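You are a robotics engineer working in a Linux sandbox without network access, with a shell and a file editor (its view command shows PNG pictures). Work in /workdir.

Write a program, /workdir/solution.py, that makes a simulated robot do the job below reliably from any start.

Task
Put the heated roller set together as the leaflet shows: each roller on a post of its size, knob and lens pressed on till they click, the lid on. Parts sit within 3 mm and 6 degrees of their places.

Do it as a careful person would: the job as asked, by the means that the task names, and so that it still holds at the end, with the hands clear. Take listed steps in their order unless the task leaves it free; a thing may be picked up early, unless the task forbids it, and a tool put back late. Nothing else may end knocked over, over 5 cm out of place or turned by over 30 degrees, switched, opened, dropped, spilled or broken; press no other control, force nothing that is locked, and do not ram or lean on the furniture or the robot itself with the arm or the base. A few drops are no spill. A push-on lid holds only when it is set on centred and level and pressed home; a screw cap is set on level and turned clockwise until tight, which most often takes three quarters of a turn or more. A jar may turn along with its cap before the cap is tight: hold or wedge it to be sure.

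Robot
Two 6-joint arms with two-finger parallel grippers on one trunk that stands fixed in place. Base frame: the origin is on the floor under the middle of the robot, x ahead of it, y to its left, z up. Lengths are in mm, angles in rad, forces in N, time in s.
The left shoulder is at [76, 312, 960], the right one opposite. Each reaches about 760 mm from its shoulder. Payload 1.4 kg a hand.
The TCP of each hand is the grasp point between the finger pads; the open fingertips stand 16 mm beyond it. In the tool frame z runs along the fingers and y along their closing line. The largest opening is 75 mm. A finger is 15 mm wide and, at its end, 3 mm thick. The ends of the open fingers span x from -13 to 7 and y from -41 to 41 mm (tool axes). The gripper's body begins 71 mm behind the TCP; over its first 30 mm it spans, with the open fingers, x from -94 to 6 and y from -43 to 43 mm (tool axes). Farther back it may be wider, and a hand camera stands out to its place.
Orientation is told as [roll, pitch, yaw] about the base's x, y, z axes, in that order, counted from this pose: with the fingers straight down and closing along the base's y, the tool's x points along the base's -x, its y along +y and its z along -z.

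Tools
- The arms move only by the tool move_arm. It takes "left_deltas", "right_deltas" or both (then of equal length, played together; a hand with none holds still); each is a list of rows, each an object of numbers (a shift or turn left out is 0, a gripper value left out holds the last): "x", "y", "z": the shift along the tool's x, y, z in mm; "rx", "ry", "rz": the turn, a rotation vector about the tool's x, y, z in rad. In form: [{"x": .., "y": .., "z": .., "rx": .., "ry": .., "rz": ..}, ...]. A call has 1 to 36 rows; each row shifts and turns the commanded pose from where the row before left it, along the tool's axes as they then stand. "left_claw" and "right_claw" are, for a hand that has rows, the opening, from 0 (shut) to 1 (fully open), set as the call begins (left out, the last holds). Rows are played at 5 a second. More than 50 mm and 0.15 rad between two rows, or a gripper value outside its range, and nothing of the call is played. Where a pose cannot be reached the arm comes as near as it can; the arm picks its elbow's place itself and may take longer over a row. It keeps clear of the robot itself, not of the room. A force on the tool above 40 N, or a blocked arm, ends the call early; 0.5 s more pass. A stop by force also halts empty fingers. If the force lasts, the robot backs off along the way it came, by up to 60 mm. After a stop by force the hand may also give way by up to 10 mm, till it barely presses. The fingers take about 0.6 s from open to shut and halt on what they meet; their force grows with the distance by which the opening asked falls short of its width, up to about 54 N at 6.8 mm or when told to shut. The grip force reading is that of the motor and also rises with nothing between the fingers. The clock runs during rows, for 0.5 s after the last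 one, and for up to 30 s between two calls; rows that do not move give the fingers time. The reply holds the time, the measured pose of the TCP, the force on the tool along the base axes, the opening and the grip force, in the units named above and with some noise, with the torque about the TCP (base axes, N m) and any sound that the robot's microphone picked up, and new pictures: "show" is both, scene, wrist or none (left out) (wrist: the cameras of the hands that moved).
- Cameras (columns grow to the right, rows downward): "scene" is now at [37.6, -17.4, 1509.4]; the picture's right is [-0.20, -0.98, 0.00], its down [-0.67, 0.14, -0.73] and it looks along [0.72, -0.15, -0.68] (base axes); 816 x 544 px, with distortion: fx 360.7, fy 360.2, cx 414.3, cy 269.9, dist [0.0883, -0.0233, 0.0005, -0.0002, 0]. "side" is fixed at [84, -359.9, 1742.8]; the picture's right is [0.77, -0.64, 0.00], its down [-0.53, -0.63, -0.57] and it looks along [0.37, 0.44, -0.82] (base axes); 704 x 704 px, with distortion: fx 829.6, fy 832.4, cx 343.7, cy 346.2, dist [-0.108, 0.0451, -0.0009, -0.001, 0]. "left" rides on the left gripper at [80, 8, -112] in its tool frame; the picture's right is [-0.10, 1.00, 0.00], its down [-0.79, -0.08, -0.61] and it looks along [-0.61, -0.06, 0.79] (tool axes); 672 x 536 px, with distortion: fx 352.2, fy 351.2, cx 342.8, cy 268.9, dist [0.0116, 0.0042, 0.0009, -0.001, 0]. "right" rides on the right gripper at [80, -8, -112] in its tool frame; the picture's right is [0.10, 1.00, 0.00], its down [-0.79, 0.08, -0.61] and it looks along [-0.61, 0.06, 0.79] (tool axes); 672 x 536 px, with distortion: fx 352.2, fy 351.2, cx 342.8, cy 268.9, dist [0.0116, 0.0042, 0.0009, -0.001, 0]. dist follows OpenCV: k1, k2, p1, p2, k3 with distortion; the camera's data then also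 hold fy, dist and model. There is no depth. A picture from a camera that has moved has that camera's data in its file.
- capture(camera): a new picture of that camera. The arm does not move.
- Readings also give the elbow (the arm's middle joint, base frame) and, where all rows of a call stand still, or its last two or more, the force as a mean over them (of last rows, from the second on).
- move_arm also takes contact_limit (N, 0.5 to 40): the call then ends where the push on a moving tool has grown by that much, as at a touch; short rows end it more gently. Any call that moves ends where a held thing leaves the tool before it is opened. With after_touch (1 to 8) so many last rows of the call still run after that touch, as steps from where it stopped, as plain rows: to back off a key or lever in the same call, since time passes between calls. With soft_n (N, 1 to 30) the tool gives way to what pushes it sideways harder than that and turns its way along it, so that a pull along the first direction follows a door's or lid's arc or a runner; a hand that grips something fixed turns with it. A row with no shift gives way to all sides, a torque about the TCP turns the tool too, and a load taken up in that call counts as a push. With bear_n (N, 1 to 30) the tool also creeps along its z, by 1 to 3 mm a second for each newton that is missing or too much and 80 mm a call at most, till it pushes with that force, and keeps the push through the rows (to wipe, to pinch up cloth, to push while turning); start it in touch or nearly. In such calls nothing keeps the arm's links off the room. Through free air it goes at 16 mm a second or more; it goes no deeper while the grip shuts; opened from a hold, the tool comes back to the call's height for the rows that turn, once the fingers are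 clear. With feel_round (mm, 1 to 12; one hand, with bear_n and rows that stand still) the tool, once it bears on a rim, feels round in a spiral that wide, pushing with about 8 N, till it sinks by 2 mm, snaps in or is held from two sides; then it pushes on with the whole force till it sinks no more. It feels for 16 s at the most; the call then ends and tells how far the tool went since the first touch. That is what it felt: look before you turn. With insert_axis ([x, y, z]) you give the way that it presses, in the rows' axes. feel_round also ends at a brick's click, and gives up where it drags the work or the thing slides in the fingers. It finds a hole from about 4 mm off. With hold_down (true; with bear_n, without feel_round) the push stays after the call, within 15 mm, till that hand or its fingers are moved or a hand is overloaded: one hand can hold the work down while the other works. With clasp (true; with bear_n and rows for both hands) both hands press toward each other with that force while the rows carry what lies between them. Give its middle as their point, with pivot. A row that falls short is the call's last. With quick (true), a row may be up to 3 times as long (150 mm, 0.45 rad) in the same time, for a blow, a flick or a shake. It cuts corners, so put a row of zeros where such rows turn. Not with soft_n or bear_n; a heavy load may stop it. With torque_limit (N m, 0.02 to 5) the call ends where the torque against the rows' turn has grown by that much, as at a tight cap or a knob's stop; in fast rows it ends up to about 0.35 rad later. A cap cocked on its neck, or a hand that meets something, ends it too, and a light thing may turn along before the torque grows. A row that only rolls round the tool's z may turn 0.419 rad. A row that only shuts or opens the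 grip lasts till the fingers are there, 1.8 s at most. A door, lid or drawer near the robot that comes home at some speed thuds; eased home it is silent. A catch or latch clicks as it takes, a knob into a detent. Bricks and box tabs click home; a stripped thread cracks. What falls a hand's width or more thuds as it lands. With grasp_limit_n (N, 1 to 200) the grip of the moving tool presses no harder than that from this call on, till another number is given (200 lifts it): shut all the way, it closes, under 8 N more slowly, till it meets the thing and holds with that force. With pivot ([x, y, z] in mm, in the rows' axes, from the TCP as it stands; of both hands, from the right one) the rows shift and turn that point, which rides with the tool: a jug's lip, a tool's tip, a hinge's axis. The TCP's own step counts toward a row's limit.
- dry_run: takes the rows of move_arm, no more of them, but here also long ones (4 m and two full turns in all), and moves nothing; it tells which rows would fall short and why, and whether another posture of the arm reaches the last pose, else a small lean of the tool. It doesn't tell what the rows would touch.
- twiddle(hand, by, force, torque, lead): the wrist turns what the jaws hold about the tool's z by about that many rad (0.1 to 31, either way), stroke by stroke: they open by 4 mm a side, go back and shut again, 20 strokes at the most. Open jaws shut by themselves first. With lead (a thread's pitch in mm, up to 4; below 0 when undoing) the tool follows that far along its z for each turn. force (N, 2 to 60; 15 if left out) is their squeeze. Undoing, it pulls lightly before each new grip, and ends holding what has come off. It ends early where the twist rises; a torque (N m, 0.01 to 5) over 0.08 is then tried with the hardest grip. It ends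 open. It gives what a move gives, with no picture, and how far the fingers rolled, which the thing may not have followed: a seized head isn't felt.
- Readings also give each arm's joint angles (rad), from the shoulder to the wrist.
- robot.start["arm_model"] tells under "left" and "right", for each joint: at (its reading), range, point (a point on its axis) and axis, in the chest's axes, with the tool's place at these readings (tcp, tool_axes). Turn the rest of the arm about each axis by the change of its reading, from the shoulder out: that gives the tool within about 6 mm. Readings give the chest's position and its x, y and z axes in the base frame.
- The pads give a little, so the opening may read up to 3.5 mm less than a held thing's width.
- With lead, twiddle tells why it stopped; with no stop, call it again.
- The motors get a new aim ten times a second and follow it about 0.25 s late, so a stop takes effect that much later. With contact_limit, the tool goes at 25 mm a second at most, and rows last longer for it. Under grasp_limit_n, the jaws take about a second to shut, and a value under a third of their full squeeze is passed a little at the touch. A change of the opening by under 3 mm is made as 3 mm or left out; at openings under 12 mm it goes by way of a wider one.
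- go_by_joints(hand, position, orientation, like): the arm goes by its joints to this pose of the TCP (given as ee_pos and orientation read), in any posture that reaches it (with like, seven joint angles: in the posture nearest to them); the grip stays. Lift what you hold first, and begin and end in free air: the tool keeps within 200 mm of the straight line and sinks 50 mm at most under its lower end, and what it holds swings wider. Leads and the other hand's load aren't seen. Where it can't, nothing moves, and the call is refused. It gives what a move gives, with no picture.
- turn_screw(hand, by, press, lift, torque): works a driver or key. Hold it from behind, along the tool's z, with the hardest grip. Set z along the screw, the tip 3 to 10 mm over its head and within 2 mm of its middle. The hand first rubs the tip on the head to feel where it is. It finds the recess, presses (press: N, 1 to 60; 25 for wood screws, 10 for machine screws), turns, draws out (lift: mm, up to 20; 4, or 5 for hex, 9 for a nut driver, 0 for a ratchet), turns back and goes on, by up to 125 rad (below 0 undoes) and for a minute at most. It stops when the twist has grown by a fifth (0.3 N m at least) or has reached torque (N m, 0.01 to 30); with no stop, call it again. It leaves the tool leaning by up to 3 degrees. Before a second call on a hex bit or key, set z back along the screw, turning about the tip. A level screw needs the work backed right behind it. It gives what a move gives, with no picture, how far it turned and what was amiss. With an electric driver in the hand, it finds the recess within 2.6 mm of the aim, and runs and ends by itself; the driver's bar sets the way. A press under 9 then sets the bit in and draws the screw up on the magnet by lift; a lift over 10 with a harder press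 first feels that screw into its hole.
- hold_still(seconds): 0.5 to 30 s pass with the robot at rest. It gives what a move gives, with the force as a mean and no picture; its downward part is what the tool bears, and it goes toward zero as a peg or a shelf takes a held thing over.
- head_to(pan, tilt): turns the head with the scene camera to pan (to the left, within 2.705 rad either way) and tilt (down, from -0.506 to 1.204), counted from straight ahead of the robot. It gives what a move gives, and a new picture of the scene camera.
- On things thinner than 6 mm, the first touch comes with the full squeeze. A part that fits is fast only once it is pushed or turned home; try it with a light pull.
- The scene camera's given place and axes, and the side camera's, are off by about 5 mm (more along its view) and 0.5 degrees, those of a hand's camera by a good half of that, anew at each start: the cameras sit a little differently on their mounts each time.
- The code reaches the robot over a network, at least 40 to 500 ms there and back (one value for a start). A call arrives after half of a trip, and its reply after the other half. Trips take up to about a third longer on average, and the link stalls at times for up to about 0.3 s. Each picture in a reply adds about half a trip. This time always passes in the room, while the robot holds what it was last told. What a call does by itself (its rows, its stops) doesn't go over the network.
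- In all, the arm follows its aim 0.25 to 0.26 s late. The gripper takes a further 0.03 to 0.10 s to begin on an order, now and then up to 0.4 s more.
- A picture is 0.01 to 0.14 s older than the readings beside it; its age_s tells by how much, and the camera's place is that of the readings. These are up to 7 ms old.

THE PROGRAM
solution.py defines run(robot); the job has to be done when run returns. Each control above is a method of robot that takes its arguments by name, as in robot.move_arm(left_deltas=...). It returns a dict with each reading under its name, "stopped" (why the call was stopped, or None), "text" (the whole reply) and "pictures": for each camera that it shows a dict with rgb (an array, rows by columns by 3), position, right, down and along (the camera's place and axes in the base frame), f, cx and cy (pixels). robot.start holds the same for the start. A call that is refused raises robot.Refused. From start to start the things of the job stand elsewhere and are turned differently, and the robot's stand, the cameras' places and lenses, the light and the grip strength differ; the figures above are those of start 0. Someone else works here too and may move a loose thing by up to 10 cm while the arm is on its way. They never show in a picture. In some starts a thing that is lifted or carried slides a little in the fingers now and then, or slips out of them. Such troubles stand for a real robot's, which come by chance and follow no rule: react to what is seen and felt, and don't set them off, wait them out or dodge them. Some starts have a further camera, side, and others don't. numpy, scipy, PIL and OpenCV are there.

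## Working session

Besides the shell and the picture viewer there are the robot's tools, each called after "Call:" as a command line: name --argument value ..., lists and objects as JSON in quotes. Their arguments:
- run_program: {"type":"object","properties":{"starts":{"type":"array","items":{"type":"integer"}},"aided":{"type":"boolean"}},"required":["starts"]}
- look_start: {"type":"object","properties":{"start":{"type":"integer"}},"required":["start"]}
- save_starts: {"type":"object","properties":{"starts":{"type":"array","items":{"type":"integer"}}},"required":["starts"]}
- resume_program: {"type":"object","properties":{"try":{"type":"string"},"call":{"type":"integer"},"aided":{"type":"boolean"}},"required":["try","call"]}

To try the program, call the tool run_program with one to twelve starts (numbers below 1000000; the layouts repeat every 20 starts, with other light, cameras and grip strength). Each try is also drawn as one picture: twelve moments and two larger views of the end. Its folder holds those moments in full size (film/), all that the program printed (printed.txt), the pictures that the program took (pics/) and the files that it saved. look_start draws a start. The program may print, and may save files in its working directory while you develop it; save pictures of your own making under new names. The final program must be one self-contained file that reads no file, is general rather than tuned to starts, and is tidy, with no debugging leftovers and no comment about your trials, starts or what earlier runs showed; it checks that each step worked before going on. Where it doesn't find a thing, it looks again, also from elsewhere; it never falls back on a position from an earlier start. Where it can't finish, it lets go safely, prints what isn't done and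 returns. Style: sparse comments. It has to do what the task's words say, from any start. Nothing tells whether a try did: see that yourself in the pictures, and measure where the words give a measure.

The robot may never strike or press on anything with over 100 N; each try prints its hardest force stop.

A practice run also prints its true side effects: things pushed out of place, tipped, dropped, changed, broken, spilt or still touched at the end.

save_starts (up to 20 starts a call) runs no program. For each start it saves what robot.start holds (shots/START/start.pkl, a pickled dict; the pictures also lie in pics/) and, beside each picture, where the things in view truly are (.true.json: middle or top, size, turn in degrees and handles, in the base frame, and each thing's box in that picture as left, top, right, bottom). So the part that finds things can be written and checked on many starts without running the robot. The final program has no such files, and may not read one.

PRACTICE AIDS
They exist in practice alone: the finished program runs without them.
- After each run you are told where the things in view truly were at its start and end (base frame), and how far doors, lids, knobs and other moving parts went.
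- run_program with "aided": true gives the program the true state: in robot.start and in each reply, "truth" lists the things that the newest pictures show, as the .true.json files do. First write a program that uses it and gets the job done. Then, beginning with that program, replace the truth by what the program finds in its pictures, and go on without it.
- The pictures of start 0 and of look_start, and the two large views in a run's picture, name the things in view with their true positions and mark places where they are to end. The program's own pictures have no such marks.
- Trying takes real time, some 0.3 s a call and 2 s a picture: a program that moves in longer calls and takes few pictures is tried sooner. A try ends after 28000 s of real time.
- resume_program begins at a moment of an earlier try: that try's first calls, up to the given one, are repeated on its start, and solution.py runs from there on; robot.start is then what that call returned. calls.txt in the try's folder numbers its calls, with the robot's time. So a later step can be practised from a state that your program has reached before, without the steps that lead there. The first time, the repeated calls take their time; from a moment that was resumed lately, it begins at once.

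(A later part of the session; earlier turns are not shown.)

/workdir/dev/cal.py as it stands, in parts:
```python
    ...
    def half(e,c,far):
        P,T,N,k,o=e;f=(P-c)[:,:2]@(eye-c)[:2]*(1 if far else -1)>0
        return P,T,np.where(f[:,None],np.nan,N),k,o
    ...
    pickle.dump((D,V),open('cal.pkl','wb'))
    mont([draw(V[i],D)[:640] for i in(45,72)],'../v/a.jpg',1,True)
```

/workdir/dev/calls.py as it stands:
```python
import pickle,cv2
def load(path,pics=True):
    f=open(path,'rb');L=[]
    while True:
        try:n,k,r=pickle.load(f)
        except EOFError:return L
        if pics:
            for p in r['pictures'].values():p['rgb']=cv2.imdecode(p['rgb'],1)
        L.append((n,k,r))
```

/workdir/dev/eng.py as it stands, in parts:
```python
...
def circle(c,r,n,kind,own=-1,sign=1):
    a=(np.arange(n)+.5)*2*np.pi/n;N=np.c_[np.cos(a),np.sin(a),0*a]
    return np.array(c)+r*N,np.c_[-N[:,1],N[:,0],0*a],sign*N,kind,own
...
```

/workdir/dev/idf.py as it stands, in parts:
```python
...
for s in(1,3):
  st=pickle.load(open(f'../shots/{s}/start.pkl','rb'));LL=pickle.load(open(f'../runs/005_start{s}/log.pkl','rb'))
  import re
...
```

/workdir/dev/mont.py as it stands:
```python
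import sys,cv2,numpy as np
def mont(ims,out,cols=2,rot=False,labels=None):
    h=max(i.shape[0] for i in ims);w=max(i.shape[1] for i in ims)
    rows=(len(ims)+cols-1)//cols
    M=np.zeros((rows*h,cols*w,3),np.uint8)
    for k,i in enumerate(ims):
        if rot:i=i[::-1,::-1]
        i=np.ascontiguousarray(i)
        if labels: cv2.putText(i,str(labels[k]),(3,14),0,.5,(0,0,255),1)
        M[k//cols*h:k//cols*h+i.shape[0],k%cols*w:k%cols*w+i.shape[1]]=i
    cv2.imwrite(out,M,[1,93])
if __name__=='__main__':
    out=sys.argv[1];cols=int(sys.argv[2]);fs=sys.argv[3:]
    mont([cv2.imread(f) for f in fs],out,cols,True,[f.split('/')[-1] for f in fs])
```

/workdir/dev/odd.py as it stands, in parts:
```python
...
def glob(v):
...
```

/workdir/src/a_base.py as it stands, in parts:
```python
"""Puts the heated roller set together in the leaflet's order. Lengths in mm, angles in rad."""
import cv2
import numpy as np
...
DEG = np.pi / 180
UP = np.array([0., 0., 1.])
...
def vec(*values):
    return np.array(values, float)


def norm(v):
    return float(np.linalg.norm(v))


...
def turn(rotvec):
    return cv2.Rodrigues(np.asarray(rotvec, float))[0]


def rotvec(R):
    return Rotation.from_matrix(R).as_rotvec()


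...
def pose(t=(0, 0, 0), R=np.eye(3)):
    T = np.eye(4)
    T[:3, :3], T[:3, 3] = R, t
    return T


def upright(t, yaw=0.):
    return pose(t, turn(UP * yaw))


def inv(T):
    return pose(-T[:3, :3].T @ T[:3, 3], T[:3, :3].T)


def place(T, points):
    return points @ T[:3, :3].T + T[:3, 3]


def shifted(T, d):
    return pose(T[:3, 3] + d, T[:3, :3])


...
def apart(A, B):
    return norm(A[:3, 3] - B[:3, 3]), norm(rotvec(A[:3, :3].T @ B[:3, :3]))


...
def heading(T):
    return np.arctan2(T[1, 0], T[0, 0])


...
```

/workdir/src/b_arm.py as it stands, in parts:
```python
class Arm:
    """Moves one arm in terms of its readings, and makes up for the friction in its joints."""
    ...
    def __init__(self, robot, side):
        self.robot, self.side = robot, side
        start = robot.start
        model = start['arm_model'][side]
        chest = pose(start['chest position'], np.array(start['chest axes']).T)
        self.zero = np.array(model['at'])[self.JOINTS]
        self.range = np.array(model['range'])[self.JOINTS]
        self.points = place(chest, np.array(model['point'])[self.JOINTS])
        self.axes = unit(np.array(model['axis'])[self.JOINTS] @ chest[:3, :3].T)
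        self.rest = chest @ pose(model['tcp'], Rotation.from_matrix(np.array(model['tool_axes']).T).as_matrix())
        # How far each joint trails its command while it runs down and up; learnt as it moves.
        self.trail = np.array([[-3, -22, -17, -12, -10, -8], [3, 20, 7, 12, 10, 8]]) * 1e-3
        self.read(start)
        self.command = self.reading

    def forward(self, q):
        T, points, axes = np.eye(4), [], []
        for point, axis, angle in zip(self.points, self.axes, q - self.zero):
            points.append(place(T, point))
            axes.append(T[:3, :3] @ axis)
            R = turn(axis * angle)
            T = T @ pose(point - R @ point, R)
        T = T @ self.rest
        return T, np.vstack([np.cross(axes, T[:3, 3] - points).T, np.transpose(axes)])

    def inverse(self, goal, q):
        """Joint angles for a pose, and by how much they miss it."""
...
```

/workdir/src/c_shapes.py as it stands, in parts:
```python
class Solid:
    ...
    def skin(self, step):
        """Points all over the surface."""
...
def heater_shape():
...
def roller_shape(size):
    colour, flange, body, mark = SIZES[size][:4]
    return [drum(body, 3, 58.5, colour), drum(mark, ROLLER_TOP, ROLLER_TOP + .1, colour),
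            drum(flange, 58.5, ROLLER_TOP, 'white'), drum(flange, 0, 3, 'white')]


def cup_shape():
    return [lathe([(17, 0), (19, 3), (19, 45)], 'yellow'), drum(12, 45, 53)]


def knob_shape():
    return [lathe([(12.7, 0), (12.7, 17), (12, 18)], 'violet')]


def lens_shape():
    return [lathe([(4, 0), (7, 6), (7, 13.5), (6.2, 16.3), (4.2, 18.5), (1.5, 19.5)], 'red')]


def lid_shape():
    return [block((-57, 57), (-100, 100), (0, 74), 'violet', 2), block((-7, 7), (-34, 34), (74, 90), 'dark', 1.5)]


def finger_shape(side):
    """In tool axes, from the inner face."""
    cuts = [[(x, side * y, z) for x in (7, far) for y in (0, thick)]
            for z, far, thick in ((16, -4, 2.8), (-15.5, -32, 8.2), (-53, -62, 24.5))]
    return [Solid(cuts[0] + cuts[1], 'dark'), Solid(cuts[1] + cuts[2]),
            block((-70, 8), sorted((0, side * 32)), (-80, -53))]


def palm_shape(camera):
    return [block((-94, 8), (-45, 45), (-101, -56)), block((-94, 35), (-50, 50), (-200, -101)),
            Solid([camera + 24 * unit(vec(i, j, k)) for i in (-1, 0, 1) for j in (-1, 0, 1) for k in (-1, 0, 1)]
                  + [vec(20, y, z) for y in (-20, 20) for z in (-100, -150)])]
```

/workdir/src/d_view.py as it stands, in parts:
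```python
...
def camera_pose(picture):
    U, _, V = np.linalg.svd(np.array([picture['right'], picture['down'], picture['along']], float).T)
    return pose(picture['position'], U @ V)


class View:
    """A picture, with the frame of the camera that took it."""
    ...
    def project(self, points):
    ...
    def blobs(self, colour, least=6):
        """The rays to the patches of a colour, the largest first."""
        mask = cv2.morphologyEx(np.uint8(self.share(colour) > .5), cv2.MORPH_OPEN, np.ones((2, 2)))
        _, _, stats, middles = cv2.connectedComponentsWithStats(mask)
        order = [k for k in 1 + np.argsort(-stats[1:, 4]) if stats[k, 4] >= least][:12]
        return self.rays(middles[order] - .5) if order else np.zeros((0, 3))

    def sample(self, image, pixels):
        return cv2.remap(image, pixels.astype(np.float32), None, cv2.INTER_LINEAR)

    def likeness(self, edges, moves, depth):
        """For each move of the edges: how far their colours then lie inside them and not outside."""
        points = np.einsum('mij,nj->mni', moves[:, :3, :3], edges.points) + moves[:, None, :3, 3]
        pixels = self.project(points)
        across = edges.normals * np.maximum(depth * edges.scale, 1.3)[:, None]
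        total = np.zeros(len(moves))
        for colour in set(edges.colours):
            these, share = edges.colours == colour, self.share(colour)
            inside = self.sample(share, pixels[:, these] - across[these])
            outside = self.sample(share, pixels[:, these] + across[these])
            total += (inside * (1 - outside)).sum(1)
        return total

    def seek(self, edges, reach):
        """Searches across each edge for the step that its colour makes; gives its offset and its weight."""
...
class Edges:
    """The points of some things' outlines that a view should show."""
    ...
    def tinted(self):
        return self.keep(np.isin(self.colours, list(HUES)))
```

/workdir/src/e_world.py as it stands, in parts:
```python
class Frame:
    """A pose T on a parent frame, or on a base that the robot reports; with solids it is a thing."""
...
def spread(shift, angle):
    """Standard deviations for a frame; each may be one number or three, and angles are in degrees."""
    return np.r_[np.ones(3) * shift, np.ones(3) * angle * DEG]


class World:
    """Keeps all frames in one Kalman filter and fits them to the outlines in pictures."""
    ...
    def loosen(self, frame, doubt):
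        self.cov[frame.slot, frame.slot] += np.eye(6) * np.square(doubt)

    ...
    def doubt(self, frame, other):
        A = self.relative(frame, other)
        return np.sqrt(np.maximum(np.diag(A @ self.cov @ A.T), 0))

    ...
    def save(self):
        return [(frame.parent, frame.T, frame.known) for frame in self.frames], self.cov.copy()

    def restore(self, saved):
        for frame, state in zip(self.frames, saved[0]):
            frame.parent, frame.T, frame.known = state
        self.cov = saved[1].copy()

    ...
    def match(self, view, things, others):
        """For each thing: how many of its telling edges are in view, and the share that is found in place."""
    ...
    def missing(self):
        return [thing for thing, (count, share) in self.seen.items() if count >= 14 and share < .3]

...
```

```bash
cd /workdir/src; cat > f_bench.py <<'E'
class Hand(Arm):
    """An arm with the frames of its tool, camera and fingers as they truly lie."""

    def __init__(self, robot, side, world):
        self.world = world
        self.tool = Frame(world, doubt=spread(5, 3.5))
        self.fingers = [Frame(world, self.tool, solids=finger_shape(way)) for way in (-1, 1)]
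        super().__init__(robot, side)
        mount = inv(self.reading) @ camera_pose(robot.start['pictures'][side])
        self.camera = Frame(world, self.tool, mount, spread(2.5, .3))
        self.palm = Frame(world, self.tool, solids=palm_shape(mount[:3, 3]))
        self.pieces = [*self.fingers, self.palm]
        self.skins = [np.vstack([solid.skin(step) for solid, step in zip(piece.solids, steps)])
                      for piece, steps in zip(self.pieces, [(5, 10, 16), (5, 10, 16), (16, 25, 12)])]
        self.looked = None
        self.load = None

    def read(self, reply):
        super().read(reply)
        self.tool.base = self.reading
        for finger, way in zip(self.fingers, (-1, 1)):
            finger.T = pose((0, way * self.opening / 2, 0))

    def points(self, opening):
        return np.vstack([skin + (0, way * opening / 2, 0) for skin, way in zip(self.skins, (-1, 1, 0))])

    def aim(self, T):
        """The reading at which the tool truly lies at T."""
        return T @ inv(self.tool.T)

    def drift(self):
        far, angle = apart(self.reading, self.reading if self.looked is None else self.looked)
        self.world.loosen(self.tool, spread(.4 + .015 * far + 10 * angle, .12 + .002 * far + 1.2 * angle))
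        self.looked = self.reading


class Part(Frame):
    def __init__(self, world, name, solids, seat, grip, width):
        super().__init__(world, solids=solids, name=name)
        self.seat, self.grip, self.width = seat, grip, width
        self.known = self.done = False
        corners = np.vstack([solid.corners for solid in solids])
        self.height, self.half = corners[:, 2].max(), abs(corners[:, :2]).max(0)
        self.round = abs(self.half[0] - self.half[1]) < 1
        self.skin = np.vstack([solid.skin(max(6, solid.radius / 8)) for solid in solids])


def grid(span, step):
    line = np.arange(-(span // step), span // step + 1) * step
    return np.stack(np.meshgrid(line, line, [0.]), -1).reshape(-1, 3)


class Bench:
    """What stands where, as the cameras tell it."""

    def __init__(self, robot):
        self.robot = robot
        world = self.world = World()
        self.hands = self.left, self.right = [Hand(robot, side, world) for side in ('left', 'right')]
        self.head = Frame(world, doubt=spread(5, .5))
        self.table = Frame(world)
        self.heater = Frame(world, solids=heater_shape(), name='heater')
        self.heater.known = False
        self.parts = [Part(world, size + ' roller', roller_shape(size), vec(x, SIZES[size][6], DECK), 53,
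                           2 * SIZES[size][1]) for size in SIZES for x in POST_ROWS]
        self.cup = Part(world, 'pin cup', cup_shape(), CUP_RING, 37, 38)
        self.lens = Part(world, 'lens', lens_shape(), SOCKET, 20, 14)
        self.knob = Part(world, 'knob', knob_shape(), SHAFT, 20, 26)
        self.lid = Part(world, 'lid', lid_shape(), LID_SEAT, 92, 68)
        self.parts += [self.cup, self.lens, self.knob, self.lid]

    def unseen(self, view):
        return [piece for hand in self.hands if hand.camera is not view.camera for piece in hand.pieces]

    def take_in(self, view):
        """Fits all to a picture, leaving out what is no longer where it was."""
        world, skip = self.world, self.unseen(view)
        saved = world.save()
        world.fit(view, skip)
        if world.missing() and max(world.doubt(view.camera, self.table)[3:]) > 0:
            first, found, seen = world.save(), world.found(), world.seen
            world.restore(saved)
            self.sweep(view)
            world.fit(view, skip)
            if world.found() < found:
                world.restore(first)
                world.seen = seen
        return view

    def sweep(self, view):
        """Turns a camera till the colours fit best, where its error is too wide for the edges."""
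        world, frame = self.world, view.camera.parent or view.camera
        things = [thing for thing in world.things() if self.rests(thing)]
        for span, step, depth in ((9, 1.5, 6), (1.5, .5, 3)):
            edges = Edges(view, things, [t for t in world.things() if t not in things], 12).tinted()
            if len(edges.points) < 10:
                return
            line = np.arange(-span, span + .1, step) * DEG
            turns = np.tile(np.eye(4), (len(line) ** 3, 1, 1))
            turns[:, :3, :3] = Rotation.from_rotvec(np.stack(np.meshgrid(line, line, line), -1).reshape(-1, 3)).as_matrix()
            best = view.likeness(edges, frame.pose @ turns @ inv(frame.pose), depth).argmax()
            frame.T = frame.T @ inv(turns[best])

    def rests(self, thing):
        return thing.parent in (self.table, self.heater)

    def find_heater(self, view):
        """Two of its ring marks give a guess at its place and height; the fit tells which guess holds."""
        world, eye = self.world, view.camera.at
        rings = [(size[0], vec(x, size[6], DECK), size[5] - 3) for size in SIZES.values() for x in POST_ROWS]
        rays = {colour: [ray / -ray[2] for ray in view.blobs(colour) if ray[2] < -.1] for colour, _, _ in rings}
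        guesses = []
        for (one, a, _), (other, b, _) in itertools.combinations(rings, 2):
            for ra, rb in itertools.product(rays[one], rays[other]):
                drop = norm(b - a) / (norm(rb - ra) + 1e-9)
                if one != other and 90 < drop < 600:
                    T = upright((0, 0, 0), np.arctan2(*(rb - ra)[1::-1]) - np.arctan2(*(b - a)[1::-1]))
                    guesses.append(shifted(T, eye + drop * ra - place(T, a)))
        if not guesses:
            return False
        guesses, score = np.array(guesses), 0
        around = np.array([turn(UP * k * np.pi / 4)[0] for k in range(8)])
        for colour, middle, radius in rings:
            for kind, r, weight in ((colour, radius, 1), ('white', radius + 10, .25)):
                points = np.einsum('mij,nj->mni', guesses[:, :3, :3], middle + r * around) + guesses[:, None, :3, 3]
                share = view.sample(cv2.GaussianBlur(view.share(kind), (0, 0), 2), view.project(points))
                score = score + weight * np.sqrt(share.mean(1))
        saved, best = world.save(), (.55, None)
        for T in guesses[np.argsort(-score)[:6]]:
            world.put(self.table, None, pose(UP * T[2, 3]), spread(UP * 40, 0))
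            world.put(self.heater, self.table, shifted(T, -UP * T[2, 3]), spread((40, 40, 0), UP * 10))
            world.fit(view, self.unseen(view))
            count, share = world.seen.get(self.heater, (0, 0))
            if count > 40 and share > best[0]:
                best = share, world.save()
            world.restore(saved)
            if best[0] > .8:
                break
        world.restore(best[1] or saved)
        return self.heater.known

    def find(self, part, view):
        """Looks for a part that stands on the table."""
        world, eye = self.world, view.camera.at
        saved, others = world.save(), [thing for thing in world.things() if thing is not part]
        depth = max(2.5, part.half[0] / 10)
        guesses = []
        for ray in view.blobs(part.solids[0].colour, 6 if part.round else 200):
            foot = eye + ray * (self.table.at[2] + part.height / 2 - eye[2]) / ray[2] - UP * part.height / 2
            if ray[2] > -.1 or not self.within_reach(foot):
                continue
            shifts = grid(part.height * .7 + 6, depth * 1.2)
            shifts = shifts[self.gap(foot + shifts + UP * 8, others) > part.half[0] - 4]
            moves = np.tile(np.eye(4), (len(shifts), 1, 1))
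            moves[:, :3, 3] = shifts
            for yaw in [0] if part.round else np.arange(-90, 90, 7.5) * DEG:
                world.put(part, self.table, inv(self.table.pose) @ upright(foot, yaw), 0)
                edges = Edges(view, [part], spacing=5 if part.round else 10).tinted()
                if len(moves) and len(edges.points) > 5:
                    score = view.likeness(edges, moves, depth) / max(len(edges.points), .6 * edges.whole[0])
                    guesses.append((score.max(), shifted(part.T, shifts[score.argmax()])))
        best = (.5, None, None)
        for score, T in sorted(guesses, key=lambda guess: -guess[0])[:4]:
            world.restore(saved)
            if score < .2 or best[0] > .8:
                break
            world.put(part, self.table, T, spread((5, 5, .5), 0 if part.round else UP * 6))
            world.fit(view, others)
            count, share = world.seen.get(part, (0, 0))
            share *= min(1, count / (.5 * Edges(view, [part]).tinted().points.shape[0] + 1))
            if count >= 8 and share > best[0]:
                best = share, world.save()
        world.restore(best[1] or saved)
        return best[1] is not None

    def within_reach(self, point):
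        return min(norm(point - hand.points_of_joints[1]) for hand in self.hands) < 790

    def gap(self, points, things):
        """About how far each point is from the nearest of the things."""
        gaps = np.full(len(points), 60.)
        for thing in things:
            local = place(inv(thing.pose), points)
            for solid in thing.solids:
                near = np.linalg.norm(local - solid.middle, axis=1) < solid.radius + 60
                gaps[near] = np.minimum(gaps[near], solid.gap(local[near]))
        return gaps


E
sed -i 's/self\.points = place(chest/self.pivots = place(chest/; s/zip(self\.points, self\.axes/zip(self.pivots, self.axes/' b_arm.py; sed -i 's/points_of_joints/pivots/' f_bench.py
sed -i 's/^import cv2$/import itertools\n\nimport cv2/' a_base.py
cat > ../dev/off.py <<'E'
import sys,os,pickle,glob,time
sys.path.insert(0,'/workdir/dev')
from mont import mont
from calls import load
for f in sorted(glob.glob('/workdir/src/[a-y]_*.py')):exec(compile(open(f).read(),f,'exec'))
np.set_printoptions(precision=1,suppress=True,linewidth=200)
class Fake:
    def __init__(s,start):s.start=start
def draw(B,v,rgb,S=2,rot=False):
    im=cv2.resize(rgb[:,:,::-1],None,fx=S,fy=S,interpolation=cv2.INTER_CUBIC)
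    sk=B.unseen(v);e=Edges(v,[t for t in B.world.things() if t not in sk],sk)
    if len(e.points):
        o,s=v.seek(e,np.full(len(e.points),2.5))
        for u,oo,ss in zip(e.pixels,o,s):cv2.circle(im,tuple(((u+.5)*S-.5).round().astype(int).tolist()),1,(0,255,0) if ss>.1 and abs(oo)<1.2 else (0,0,255),-1)
    return im
def seen(B):return ' '.join(f'{t.name[:3]}{t.name[-1:]}:{c}/{s:.1f}' for t,(c,s) in B.world.seen.items())
E
cat > ../dev/o1.py <<'E'
from off import *
s=int(sys.argv[1]);L=pickle.load(open(f'../runs/005_start{s}/log.pkl','rb'))
B=Bench(Fake(pickle.load(open(f'../shots/{s}/start.pkl','rb'))));W=B.world;ims={};out=[]
for i,(n,h,r) in enumerate(L):
    t=time.time()
    for H in B.hands:H.read(r)
    H=getattr(B,h);H.drift();v=View(r['pictures'][h],H.camera)
    if not B.heater.known:print('heater',B.find_heater(v))
    else:B.take_in(v)
    for p in B.parts:
        if not p.known and B.heater.known and B.find(p,v):print('found',p.name,p.at)
    W.seen=W.match(v,[t for t in W.things() if t not in B.unseen(v)],B.unseen(v))
    print(i,round(time.time()-t,1),H.tool.T[:3,3],rotvec(H.tool.T[:3,:3])/DEG,H.camera.T[:3,3],seen(B))
    ims[i]=draw(B,v,r['pictures'][h]['rgb']);out.append((h,r,H.camera.pose,H.tool.pose))
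print(B.heater.at,heading(B.heater.pose)/DEG)
for p in B.parts:print(p.name,place(inv(B.heater.pose),p.at)+[638,160,748],heading(inv(B.heater.pose)@p.pose)/DEG)
mont([ims[int(i)][:760] for i in sys.argv[2:]],'../v/a.jpg',1,True)
E
cd ../dev; python3 o1.py 3 0 31
```

```text
heater True
found large roller [505.4 190.8 742. ]
found large roller [503.1 261.1 741.7]
found medium roller [510.8  58.  741.5]
found medium roller [508.4 122.6 741.6]
found small roller [514.8 -42.  741.4]
found small roller [ 517.5 -100.1  741.4]
found pin cup [ 521.4 -195.6  741.5]
found lens [ 579.9 -192.7  741.5]
found knob [ 568.1 -134.5  741.4]
found lid [674.9 -93.6 741.5]
0 3.9 [-1.4 -0.4  0.8] [-3.7 -1.5  0.5] [  76.9    8.3 -110.9] :51/0.8 :54/0.9 hear:112/0.9 larr:53/0.9 larr:55/0.9 medr:49/0.9 medr:46/0.9 smar:44/0.9 smar:41/1.0 pinp:19/0.8 lens:19/0.9 knob:15/0.9 lidd:49/0.9
1 0.6 [-2.9  1.5  1.5] [-3.9 -1.6  0.7] [  76.7    8.4 -111. ] :51/0.9 :54/0.9 hear:120/0.9 larr:61/0.9 larr:49/0.9 medr:54/0.9 medr:54/0.9 smar:48/1.0 smar:45/1.0 pinp:19/0.9 lens:20/0.9 knob:19/1.0 lidd:103/0.5
2 0.4 [-1.9  1.2  2.1] [-3.9 -1.7  1. ] [  76.5    8.4 -111.1] :51/0.8 :54/0.9 hear:136/0.9 larr:27/0.9 medr:59/0.9 medr:59/0.9 smar:44/1.0 lens:3/0.7 knob:19/0.9 lidd:137/0.4
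3 1.6 [-3.1  4.1  3.2] [-3.8 -2.1  0.8] [  76.3    8.3 -111.2] :51/0.9 :54/0.9 hear:140/0.9 larr:22/1.0 medr:69/0.9 medr:75/0.9 smar:22/0.9 knob:12/1.0 lidd:92/0.3
4 0.4 [-2.8  2.5  2.9] [-3.7 -2.   0.9] [  76.2    8.3 -111.3] :51/0.8 :54/0.9 hear:154/0.9 medr:76/0.5 medr:44/0.8 lidd:110/0.3
5 0.4 [-1.4  2.5  1.3] [-4.  -2.1  0.9] [  76.1    8.3 -111.4] :51/0.9 :54/0.9 hear:165/0.9 larr:7/1.0 medr:49/0.3 medr:52/0.7 lidd:130/0.4
6 0.3 [-1.4  2.  -0.5] [-4.3 -2.2  1.1] [  76.1    8.3 -111.5] :51/0.8 :54/0.8 hear:160/0.9 larr:4/1.0 medr:36/0.6 medr:47/0.7 lidd:133/0.4
7 0.3 [-1.9  3.2 -0.4] [-4.3 -2.5  1. ] [  76.     8.3 -111.5] :51/0.9 :54/0.8 hear:135/0.9 lidd:156/0.4
8 0.3 [-1.1  3.1 -0.8] [-4.5 -2.4  1.1] [  75.9    8.3 -111.6] :51/0.8 :54/0.8 hear:151/0.8 lidd:147/0.4
9 0.8 [-1.7  4.3 -2.1] [-4.5 -2.4  1.2] [  75.9    8.3 -111.6] :51/0.9 :54/0.8 hear:57/0.9 lidd:87/0.2
10 0.3 [-1.6  4.3 -2.1] [-4.4 -2.3  1.4] [  75.8    8.3 -111.6] :51/0.9 :54/0.9 hear:95/0.9 lidd:60/0.6
11 0.6 [-1.3  4.8 -2.8] [-6.1 -2.  -1.1] [  75.8    8.3 -111.6] :51/0.9 :54/0.9 lidd:39/0.4
12 0.3 [-0.8  4.6 -3.5] [-6.1 -2.  -1. ] [  75.8    8.2 -111.6] :51/0.9 :54/0.9 hear:4/0.5 lidd:42/0.5
13 0.3 [ 1.4  5.9 -3.9] [-5.6 -2.  -0.5] [  75.8    8.2 -111.7] :51/0.9 :54/0.9 hear:53/0.6
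14 0.3 [ 5.4  5.6 -4.8] [-5.2 -1.5  0.3] [  75.8    8.2 -111.7] :51/0.9 :54/0.9 hear:64/0.4 lidd:21/0.6
15 0.9 [ 3.1  3.5 -1. ] [-4.1  0.1  2.2] [  75.7    8.2 -111.7] :51/0.9 :54/0.9 hear:163/1.0 lens:16/1.0 knob:14/0.9 lidd:69/0.1
16 0.4 [ 3.7  5.  -1.2] [-3.7  0.8  1.6] [  75.7    8.2 -111.7] :51/0.9 :54/0.9 hear:136/0.9 larr:53/0.9 larr:97/0.7 medr:28/1.0 medr:32/0.9 smar:17/0.7 smar:1/1.0 pinp:6/0.8 lidd:6/0.0
17 1.1 [-2.7  5.  -1.1] [-3.6 -2.4  1.2] [  75.7    8.2 -111.7] :51/0.9 :54/0.9 hear:154/0.9 larr:49/0.5 larr:11/0.0 medr:42/0.7 lidd:72/0.1
18 1.4 [-5.7  3.8  1.2] [-3.8 -2.6  1.5] [  75.7    8.2 -111.7] :51/0.9 :54/0.9 hear:124/0.9 medr:63/0.9 medr:11/1.0 smar:62/0.9 smar:2/1.0 lens:20/0.9 knob:21/1.0 lidd:140/0.1
19 0.3 [-7.8  2.   1.3] [-3.3 -3.7  0.8] [  75.7    8.2 -111.7] :51/0.9 :54/0.9 hear:130/0.9 smar:10/0.2 lidd:197/0.3
20 0.8 [-7.6  2.   0.4] [-2.2 -4.5  0.5] [  75.6    8.2 -111.7] :51/0.9 :54/0.9 hear:124/0.9 lidd:102/0.2
21 0.5 [-7.2  5.1  2.5] [-4.2 -2.5  1.3] [  75.6    8.2 -111.7] :51/0.9 :54/0.9 hear:78/0.9 medr:94/0.9 medr:36/0.8 smar:69/0.9 smar:64/0.9 pinp:44/1.0 lens:12/1.0 knob:20/1.0 lidd:177/0.4
22 0.4 [-8.1  5.7  2. ] [-4.4 -2.1  1.6] [  75.6    8.2 -111.8] :51/0.9 :54/0.9 smar:67/0.9 smar:71/0.9 pinp:49/0.9 lens:18/0.9 knob:18/1.0 lidd:230/0.6
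23 0.3 [-8.7  5.1  3. ] [-4.8 -1.9  1.5] [  75.6    8.2 -111.8] :51/1.0 :54/0.9 smar:17/0.9 smar:63/0.9 pinp:57/1.0 lens:20/0.8 lidd:208/0.7
24 0.5 [-7.7  1.7  2.4] [-3.6 -2.6  1.6] [  75.6    8.2 -111.8] :51/0.9 :54/0.9 hear:92/0.9 larr:86/0.9 larr:26/0.9 medr:76/0.9 medr:75/0.9 smar:8/1.0 smar:16/1.0 pinp:24/1.0 lidd:45/0.4
25 0.4 [-3.9  2.5  0.7] [-3.6 -2.6  1.5] [  75.6    8.2 -111.8] :51/0.8 :54/0.9 hear:95/0.9 larr:83/0.9 larr:76/0.9 medr:60/0.9 medr:29/0.9 smar:53/0.9 smar:9/0.2 knob:8/1.0 lidd:27/0.9
26 0.5 [-1.3  1.7 -1.2] [-3.6 -2.5  1.5] [  75.6    8.2 -111.8] :51/0.9 :54/0.9 hear:86/1.0 larr:54/0.9 larr:53/0.9 medr:49/0.9 medr:50/0.9 smar:17/1.0 lidd:70/0.7
27 0.4 [-12.1  -3.    3. ] [ 0.   0.2 -1.4] [  80.3   -9.4 -110.1] :53/0.6 :52/0.8 hear:100/0.8 larr:19/0.8 medr:44/0.9 medr:44/0.8 smar:47/0.9 smar:46/0.8 pinp:45/1.0 lens:20/0.8 knob:23/1.0 lidd:120/0.6
28 0.5 [-12.6  -4.4   3. ] [ 0.1  0.4 -1.4] [  80.1   -9.7 -110.5] :52/0.7 :52/0.9 hear:77/0.9 larr:10/0.7 medr:50/0.8 medr:39/0.9 smar:55/0.9 smar:51/0.8 pinp:58/1.0 lens:20/0.8 knob:28/0.9 lidd:149/0.5
29 0.4 [-12.7  -3.3   3.8] [ 0.1  0.4 -1.4] [  79.9   -9.7 -110.9] :52/0.9 :52/0.9 hear:72/0.9 medr:55/0.7 medr:8/0.6 smar:61/0.9 smar:65/0.8 pinp:72/1.0 lens:22/0.7 knob:35/0.8 lidd:136/0.5
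30 0.4 [-11.7   0.5   4.9] [-0.1  0.4 -1.5] [  79.7   -9.8 -111.2] :52/0.9 :52/0.8 hear:92/0.9 medr:24/0.7 smar:67/1.0 smar:71/0.9 pinp:66/1.0 lens:26/0.7 knob:40/0.8 lidd:198/0.4
31 0.4 [-8.   0.3  8.2] [-0.4  0.5 -1.4] [  79.6   -9.8 -111.3] :52/0.9 :51/0.9 hear:92/0.6 smar:71/0.8 smar:83/0.8 pinp:47/1.0 lens:30/0.6 knob:44/0.8 lidd:228/0.4
32 1.1 [-8.5 -1.6  8. ] [-0.1  0.4 -1.2] [  79.5   -9.8 -111.3] :52/0.9 :51/0.8 hear:65/1.0 smar:16/0.9 lidd:287/0.2
33 0.3 [-6.  -1.2  5.6] [-0.2  0.5 -1.2] [  79.5   -9.8 -111.4] :52/0.9 :51/0.8 hear:42/0.9 lidd:256/0.3
34 0.2 [-4.9 -0.   6.6] [-0.2  0.5 -1.2] [  79.4   -9.9 -111.5] :52/0.9 :51/0.8 hear:19/0.9 lidd:255/0.3
35 0.2 [-1.3  1.8  9.6] [-0.2  1.6 -0.6] [  79.4   -9.9 -111.5] :52/0.9 :51/0.9 hear:8/0.5 lidd:289/0.4
36 1.3 [-3.6 -2.4 10.2] [-0.1  0.4 -1.3] [  79.4   -9.9 -111.6] :52/0.9 :51/0.9 hear:132/0.9 medr:74/0.6 medr:13/0.9 smar:17/0.2 lidd:226/0.4
37 0.4 [ 0.6 -4.5  9.5] [-0.2  0.7 -1.3] [  79.4   -9.9 -111.6] :52/0.9 :51/0.8 hear:121/0.9 larr:54/0.6 larr:41/0.8 medr:66/0.6 medr:73/0.8 lidd:83/0.3
38 1.1 [ 0.3 -4.6  8. ] [-0.9  0.9 -0.9] [  79.3  -10.  -111.6] :52/0.8 :51/0.7 hear:132/0.9 larr:47/0.7 larr:38/0.9 medr:53/0.5 medr:56/0.7 lidd:42/0.1
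39 1.2 [-1.7 -7.3  5.6] [-0.1  0.8 -1.3] [  79.3  -10.  -111.6] :52/0.9 :51/0.9 hear:111/0.8 larr:30/0.6 larr:16/0.9 medr:76/0.8 medr:57/0.8 smar:22/0.4 lidd:87/0.3
40 0.4 [-6.  -4.4  3.4] [ 0.3  0.7 -1.5] [  79.3  -10.  -111.7] :52/0.9 :51/0.8 hear:71/0.8 larr:8/1.0 larr:8/1.0 medr:63/0.9 medr:9/0.9 smar:68/0.9 smar:69/0.8 pinp:26/0.7 lens:21/0.4 knob:35/1.0 lidd:124/0.5
41 0.4 [-11.6  -0.9   1.9] [ 0.1 -0.1 -1.2] [  79.3  -10.  -111.7] :52/0.7 :51/0.8 hear:103/0.8 larr:7/0.7 medr:45/0.8 medr:42/0.8 smar:47/0.9 smar:49/0.9 pinp:47/1.0 lens:20/0.9 knob:23/1.0 lidd:121/0.6
[642.5 168.2 746.8] 1.314989566629318
large roller [503.2 187.3 747.6] -1.314989566629316
large roller [503.3 257.6 747.6] -1.314989566629316
medium roller [503.   54.5 747.4] -1.314989566629316
medium roller [503.1 118.9 747.6] -1.314989566629316
small roller [502.8 -45.9 747.6] -1.314989566629316
small roller [ 502.6 -104.4  747.7] -1.314989566629316
pin cup [ 502.2 -198.8  748.7] -1.314989566629316
lens [ 562.5 -201.5  747.5] -1.314989566629316
knob [ 552.7 -141.5  747.3] -1.314989566629316
lid [ 662.5 -110.5  745.7] -0.16750559572520457
```

```bash
cd /workdir/dev; python3 o1.py 3 32 36 >/dev/null
```

```text
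(no output)
```

View /workdir/v/a.jpg

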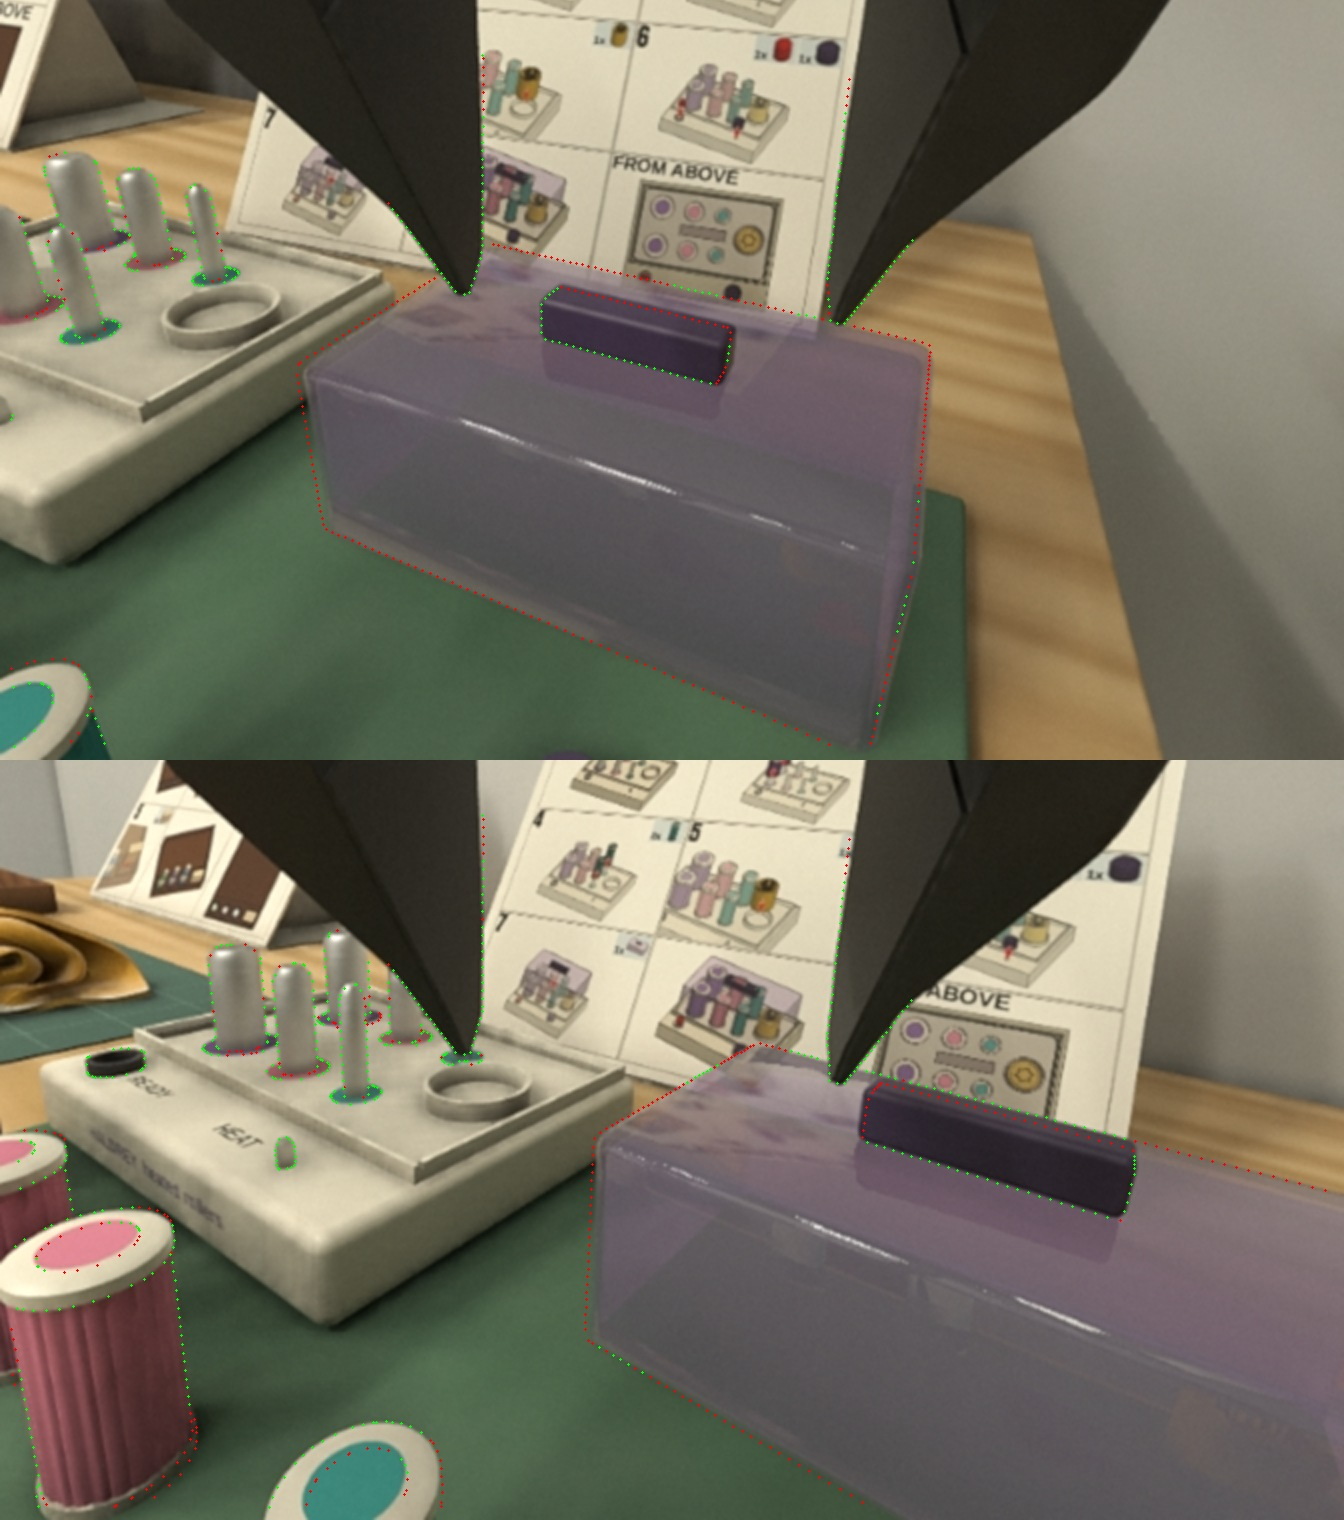

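```bash
cd /workdir/dev; sed -n 62,80p ../runs/007_start3/printed.txt; python3 - <<'E'
from off import *
C=load('../runs/007_start3/calls.pkl',False)
A=Arm(Fake(C[0][2]),'left');O=[];T=[]
for n,k,r in C[1:]:
    for d in k.get('left_deltas',[]):
        A.command=A.command@pose([d.get(a,0) for a in 'xyz'],turn([d.get(a,0) for a in('rx','ry','rz')]))
    A.read(r)
    if r['stopped']:break
    J=A.forward(A.q)[1];O.append(A.inverse(A.command,A.q)[0]-A.q);T.append(-(J[:3].T@A.force/1000+J[3:].T@r['left_ft_torque']))
O=np.array(O);T=np.array(T)
for j in range(6):print(j,np.polyfit(O[-12:,j],T[-12:,j],1),np.polyfit(O[:-22,j],T[:-22,j],1))
np.set_printoptions(precision=2)
print(np.c_[O*1e3,T][-24:])
E
```

```text
press [561.7 330.9 747.9] [567.  331.4 760.8] [-0.2 -2.1  0.6] [-0.1 -0.1  1. ] [0.01, 0.05, 0.0] [ -3.  22.  11. -14. -10.  -1.]
press [561.7 330.9 744.9] [567.5 331.8 759.5] [-0.2 -2.3  0.6] [ 0.1 -0.4  1.2] [0.02, 0.05, 0.01] [ -2.  27.   8. -12.  -9.  -1.]
press [561.7 330.9 741.9] [567.5 331.6 756. ] [-0.2 -2.3  0.6] [-0.  -0.4  1.4] [0.01, 0.0, -0.01] [ -2.  26.   7. -11.  -9.  -1.]
press [561.7 330.9 738.9] [567.1 331.6 752.5] [-0.2 -2.2  0.6] [-0.7 -0.1  2.4] [0.03, 0.04, 0.02] [ -2.  26.   7. -12.  -9.  -1.]
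press [561.7 330.9 732.9] [567.1 331.7 752.2] [-0.2 -2.2  0.6] [-1.8 -0.4  5.1] [0.02, 0.04, 0.07] [ -2.  39.   8. -26.  -9.  -1.]
press [561.7 330.9 726.9] [567.2 331.7 752. ] [-0.2 -2.2  0.6] [-4.9 -0.4  7.9] [-0.02, 0.03, 0.03] [ -2.  52.   9. -40.  -9.  -1.]
press [561.7 330.9 720.9] [567.2 331.8 751.7] [-0.2 -2.2  0.6] [-6.1 -0.3 10.8] [-0.01, 0.06, 0.06] [ -2.  66.   9. -54.  -9.  -1.]
press [561.7 330.9 714.9] [567.2 331.8 751.4] [-0.2 -2.2  0.6] [-7.4 -0.8 13.6] [0.02, 0.1, 0.0] [ -2.  80.   8. -67.  -9.  -1.]
press [561.7 330.9 708.9] [567.2 331.8 751.1] [-0.2 -2.2  0.6] [-10.2  -0.8  16.8] [0.05, 0.06, -0.01] [ -2.  94.   7. -80.  -9.  -1.]
press [561.7 330.9 702.9] [567.5 332.  750.7] [-0.2 -2.1  0.6] [-12.5  -0.9  20.5] [-0.02, 0.03, 0.03] [ -2. 107.  10. -97.  -9.  -0.]
press [561.7 330.9 696.9] [567.6 332.1 750.3] [-0.2 -2.   0.6] [-15.1  -1.1  23.9] [-0.02, 0.05, 0.02] [  -1.  120.   11. -114.   -9.   -0.]
press [561.7 330.9 690.9] [567.3 332.  750.2] [-0.3 -1.9  0.5] [-16.3  -1.5  26.5] [0.05, 0.05, 0.01] [  -2.  135.    8. -127.  -10.   -1.]
press [561.7 330.9 684.9] [567.4 332.  749.9] [-0.3 -1.6  0.5] [-17.9  -1.7  29.6] [0.01, 0.06, -0.01] [  -2.  147.   14. -151.  -10.   -1.]
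press [561.7 330.9 678.9] [567.2 332.2 748. ] [-0.3 -1.   0.5] [-19.2  -1.8  32.7] [0.06, 0.1, 0.0] [  -2.  153.   24. -177.  -11.   -1.]
   #81 STOPPED stopped in row 4 (left hand): the force on the tool passed its limit at 40 N (the readings are from after the stop); the commanded pose is now the measured one
press [567.7 332.2 753.1] [567.7 332.2 753.1] [-0.4 -0.9  0.7] [-19.9  -2.1  33.4] [-0.01, 0.01, 0.01] [0. 0. 0. 0. 0. 0.]
   #84 STOPPED stopped in row 12 (left hand): the force on the tool changed by as much as was asked; the commanded pose now lies on the row's line, as far along as the tool got
clock: 128.6
left_ee_pos: [559.8, 329.8, 753.7]
0 [-38.9  -0.2] [23.9  0. ]
1 [82.5 -1.4] [ 2.4 -0. ]
2 [73.5  0.2] [46.6  0.1]
3 [16.3  0.2] [-26.7  -0.2]
4 [-41.6  -0.4] [ 1.2 -0. ]
5 [-35.1  -0.1] [ 2.7 -0. ]
[[  -3.06  -13.      8.93   -9.91   -9.66   -4.19   -0.17    0.2     0.74    0.54    0.05   -0.05]
 [  -3.14   -7.08   10.76  -12.71   -8.48   -2.66   -0.09    0.28    0.68    0.45    0.01   -0.01]
 [  -2.99   -1.17   10.22  -10.98   -9.97   -2.71   -0.06    0.38    0.68    0.43    0.02   -0.02]
 [  -2.19    3.73   12.57  -14.25   -9.37   -2.11   -0.14    0.39    0.56    0.3     0.03   -0.02]
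 [  -2.56   10.43    9.86  -12.24   -9.14   -2.64   -0.07    0.58    0.63    0.29   -0.01   -0.01]
 [  -2.36   14.49   14.29  -15.65   -9.81   -0.84   -0.04    0.53    0.52    0.22   -0.     -0.03]
 [  -2.49   22.5     9.75  -11.15   -9.33   -1.23   -0.05    0.54    0.46    0.18    0.03    0.  ]
 [  -2.82   25.24   12.01  -15.12   -9.88   -2.45   -0.07    0.71    0.41    0.07   -0.     -0.05]
 [  -2.64   22.63   12.02  -12.52   -9.79   -2.29   -0.11    0.55    0.34    0.06    0.04   -0.06]
 [  -2.86   23.48   12.29  -13.62   -9.89   -2.49   -0.03    0.61    0.39    0.09   -0.01   -0.05]
 [  -2.76   22.46   10.65  -14.     -9.59   -1.4    -0.04    0.44    0.22    0.01    0.      0.  ]
 [  -1.87   27.17    8.13  -12.21   -8.91   -0.75   -0.21    0.58    0.34    0.06    0.05   -0.02]
 [  -2.29   26.47    7.19  -10.57   -9.11   -1.13   -0.22    0.66    0.37    0.09    0.07   -0.  ]
 [  -2.29   25.78    6.89  -11.57   -9.24   -1.06   -0.03    1.01    0.39   -0.03   -0.02   -0.01]
 [  -2.08   38.97    7.87  -25.76   -9.15   -0.87   -0.09    2.06    0.73   -0.09    0.01   -0.07]
 [  -2.1    52.36    8.93  -40.21   -9.15   -0.88    0.      2.81    0.37   -0.62    0.02   -0.05]
 [  -1.88   66.11    8.78  -53.81   -9.06   -0.69    0.09    3.96    0.72   -0.71   -0.02   -0.07]
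 [  -1.88   80.14    8.03  -67.11   -9.06   -0.69   -0.18    4.96    0.93   -0.89    0.05   -0.02]
 [  -1.88   94.44    6.73  -80.11   -9.06   -0.69   -0.07    6.      0.86   -1.25   -0.      0.  ]
 [  -1.56  106.56    9.83  -97.3    -9.04   -0.33   -0.03    7.35    1.06   -1.52    0.05   -0.07]
 [  -1.41  119.56   11.16 -113.63   -9.11   -0.13   -0.06    8.46    1.02   -1.93    0.06   -0.07]
 [  -1.69  135.46    7.75 -127.11   -9.76   -1.23   -0.21    9.44    1.27   -2.04    0.05   -0.05]
 [  -1.86  146.65   14.27 -150.79  -10.24   -1.19   -0.29   10.62    1.55   -2.25    0.12   -0.05]
 [  -1.68  152.9    24.21 -176.96  -10.83   -0.69   -0.31   11.79    1.83   -2.48    0.08   -0.05]]
```

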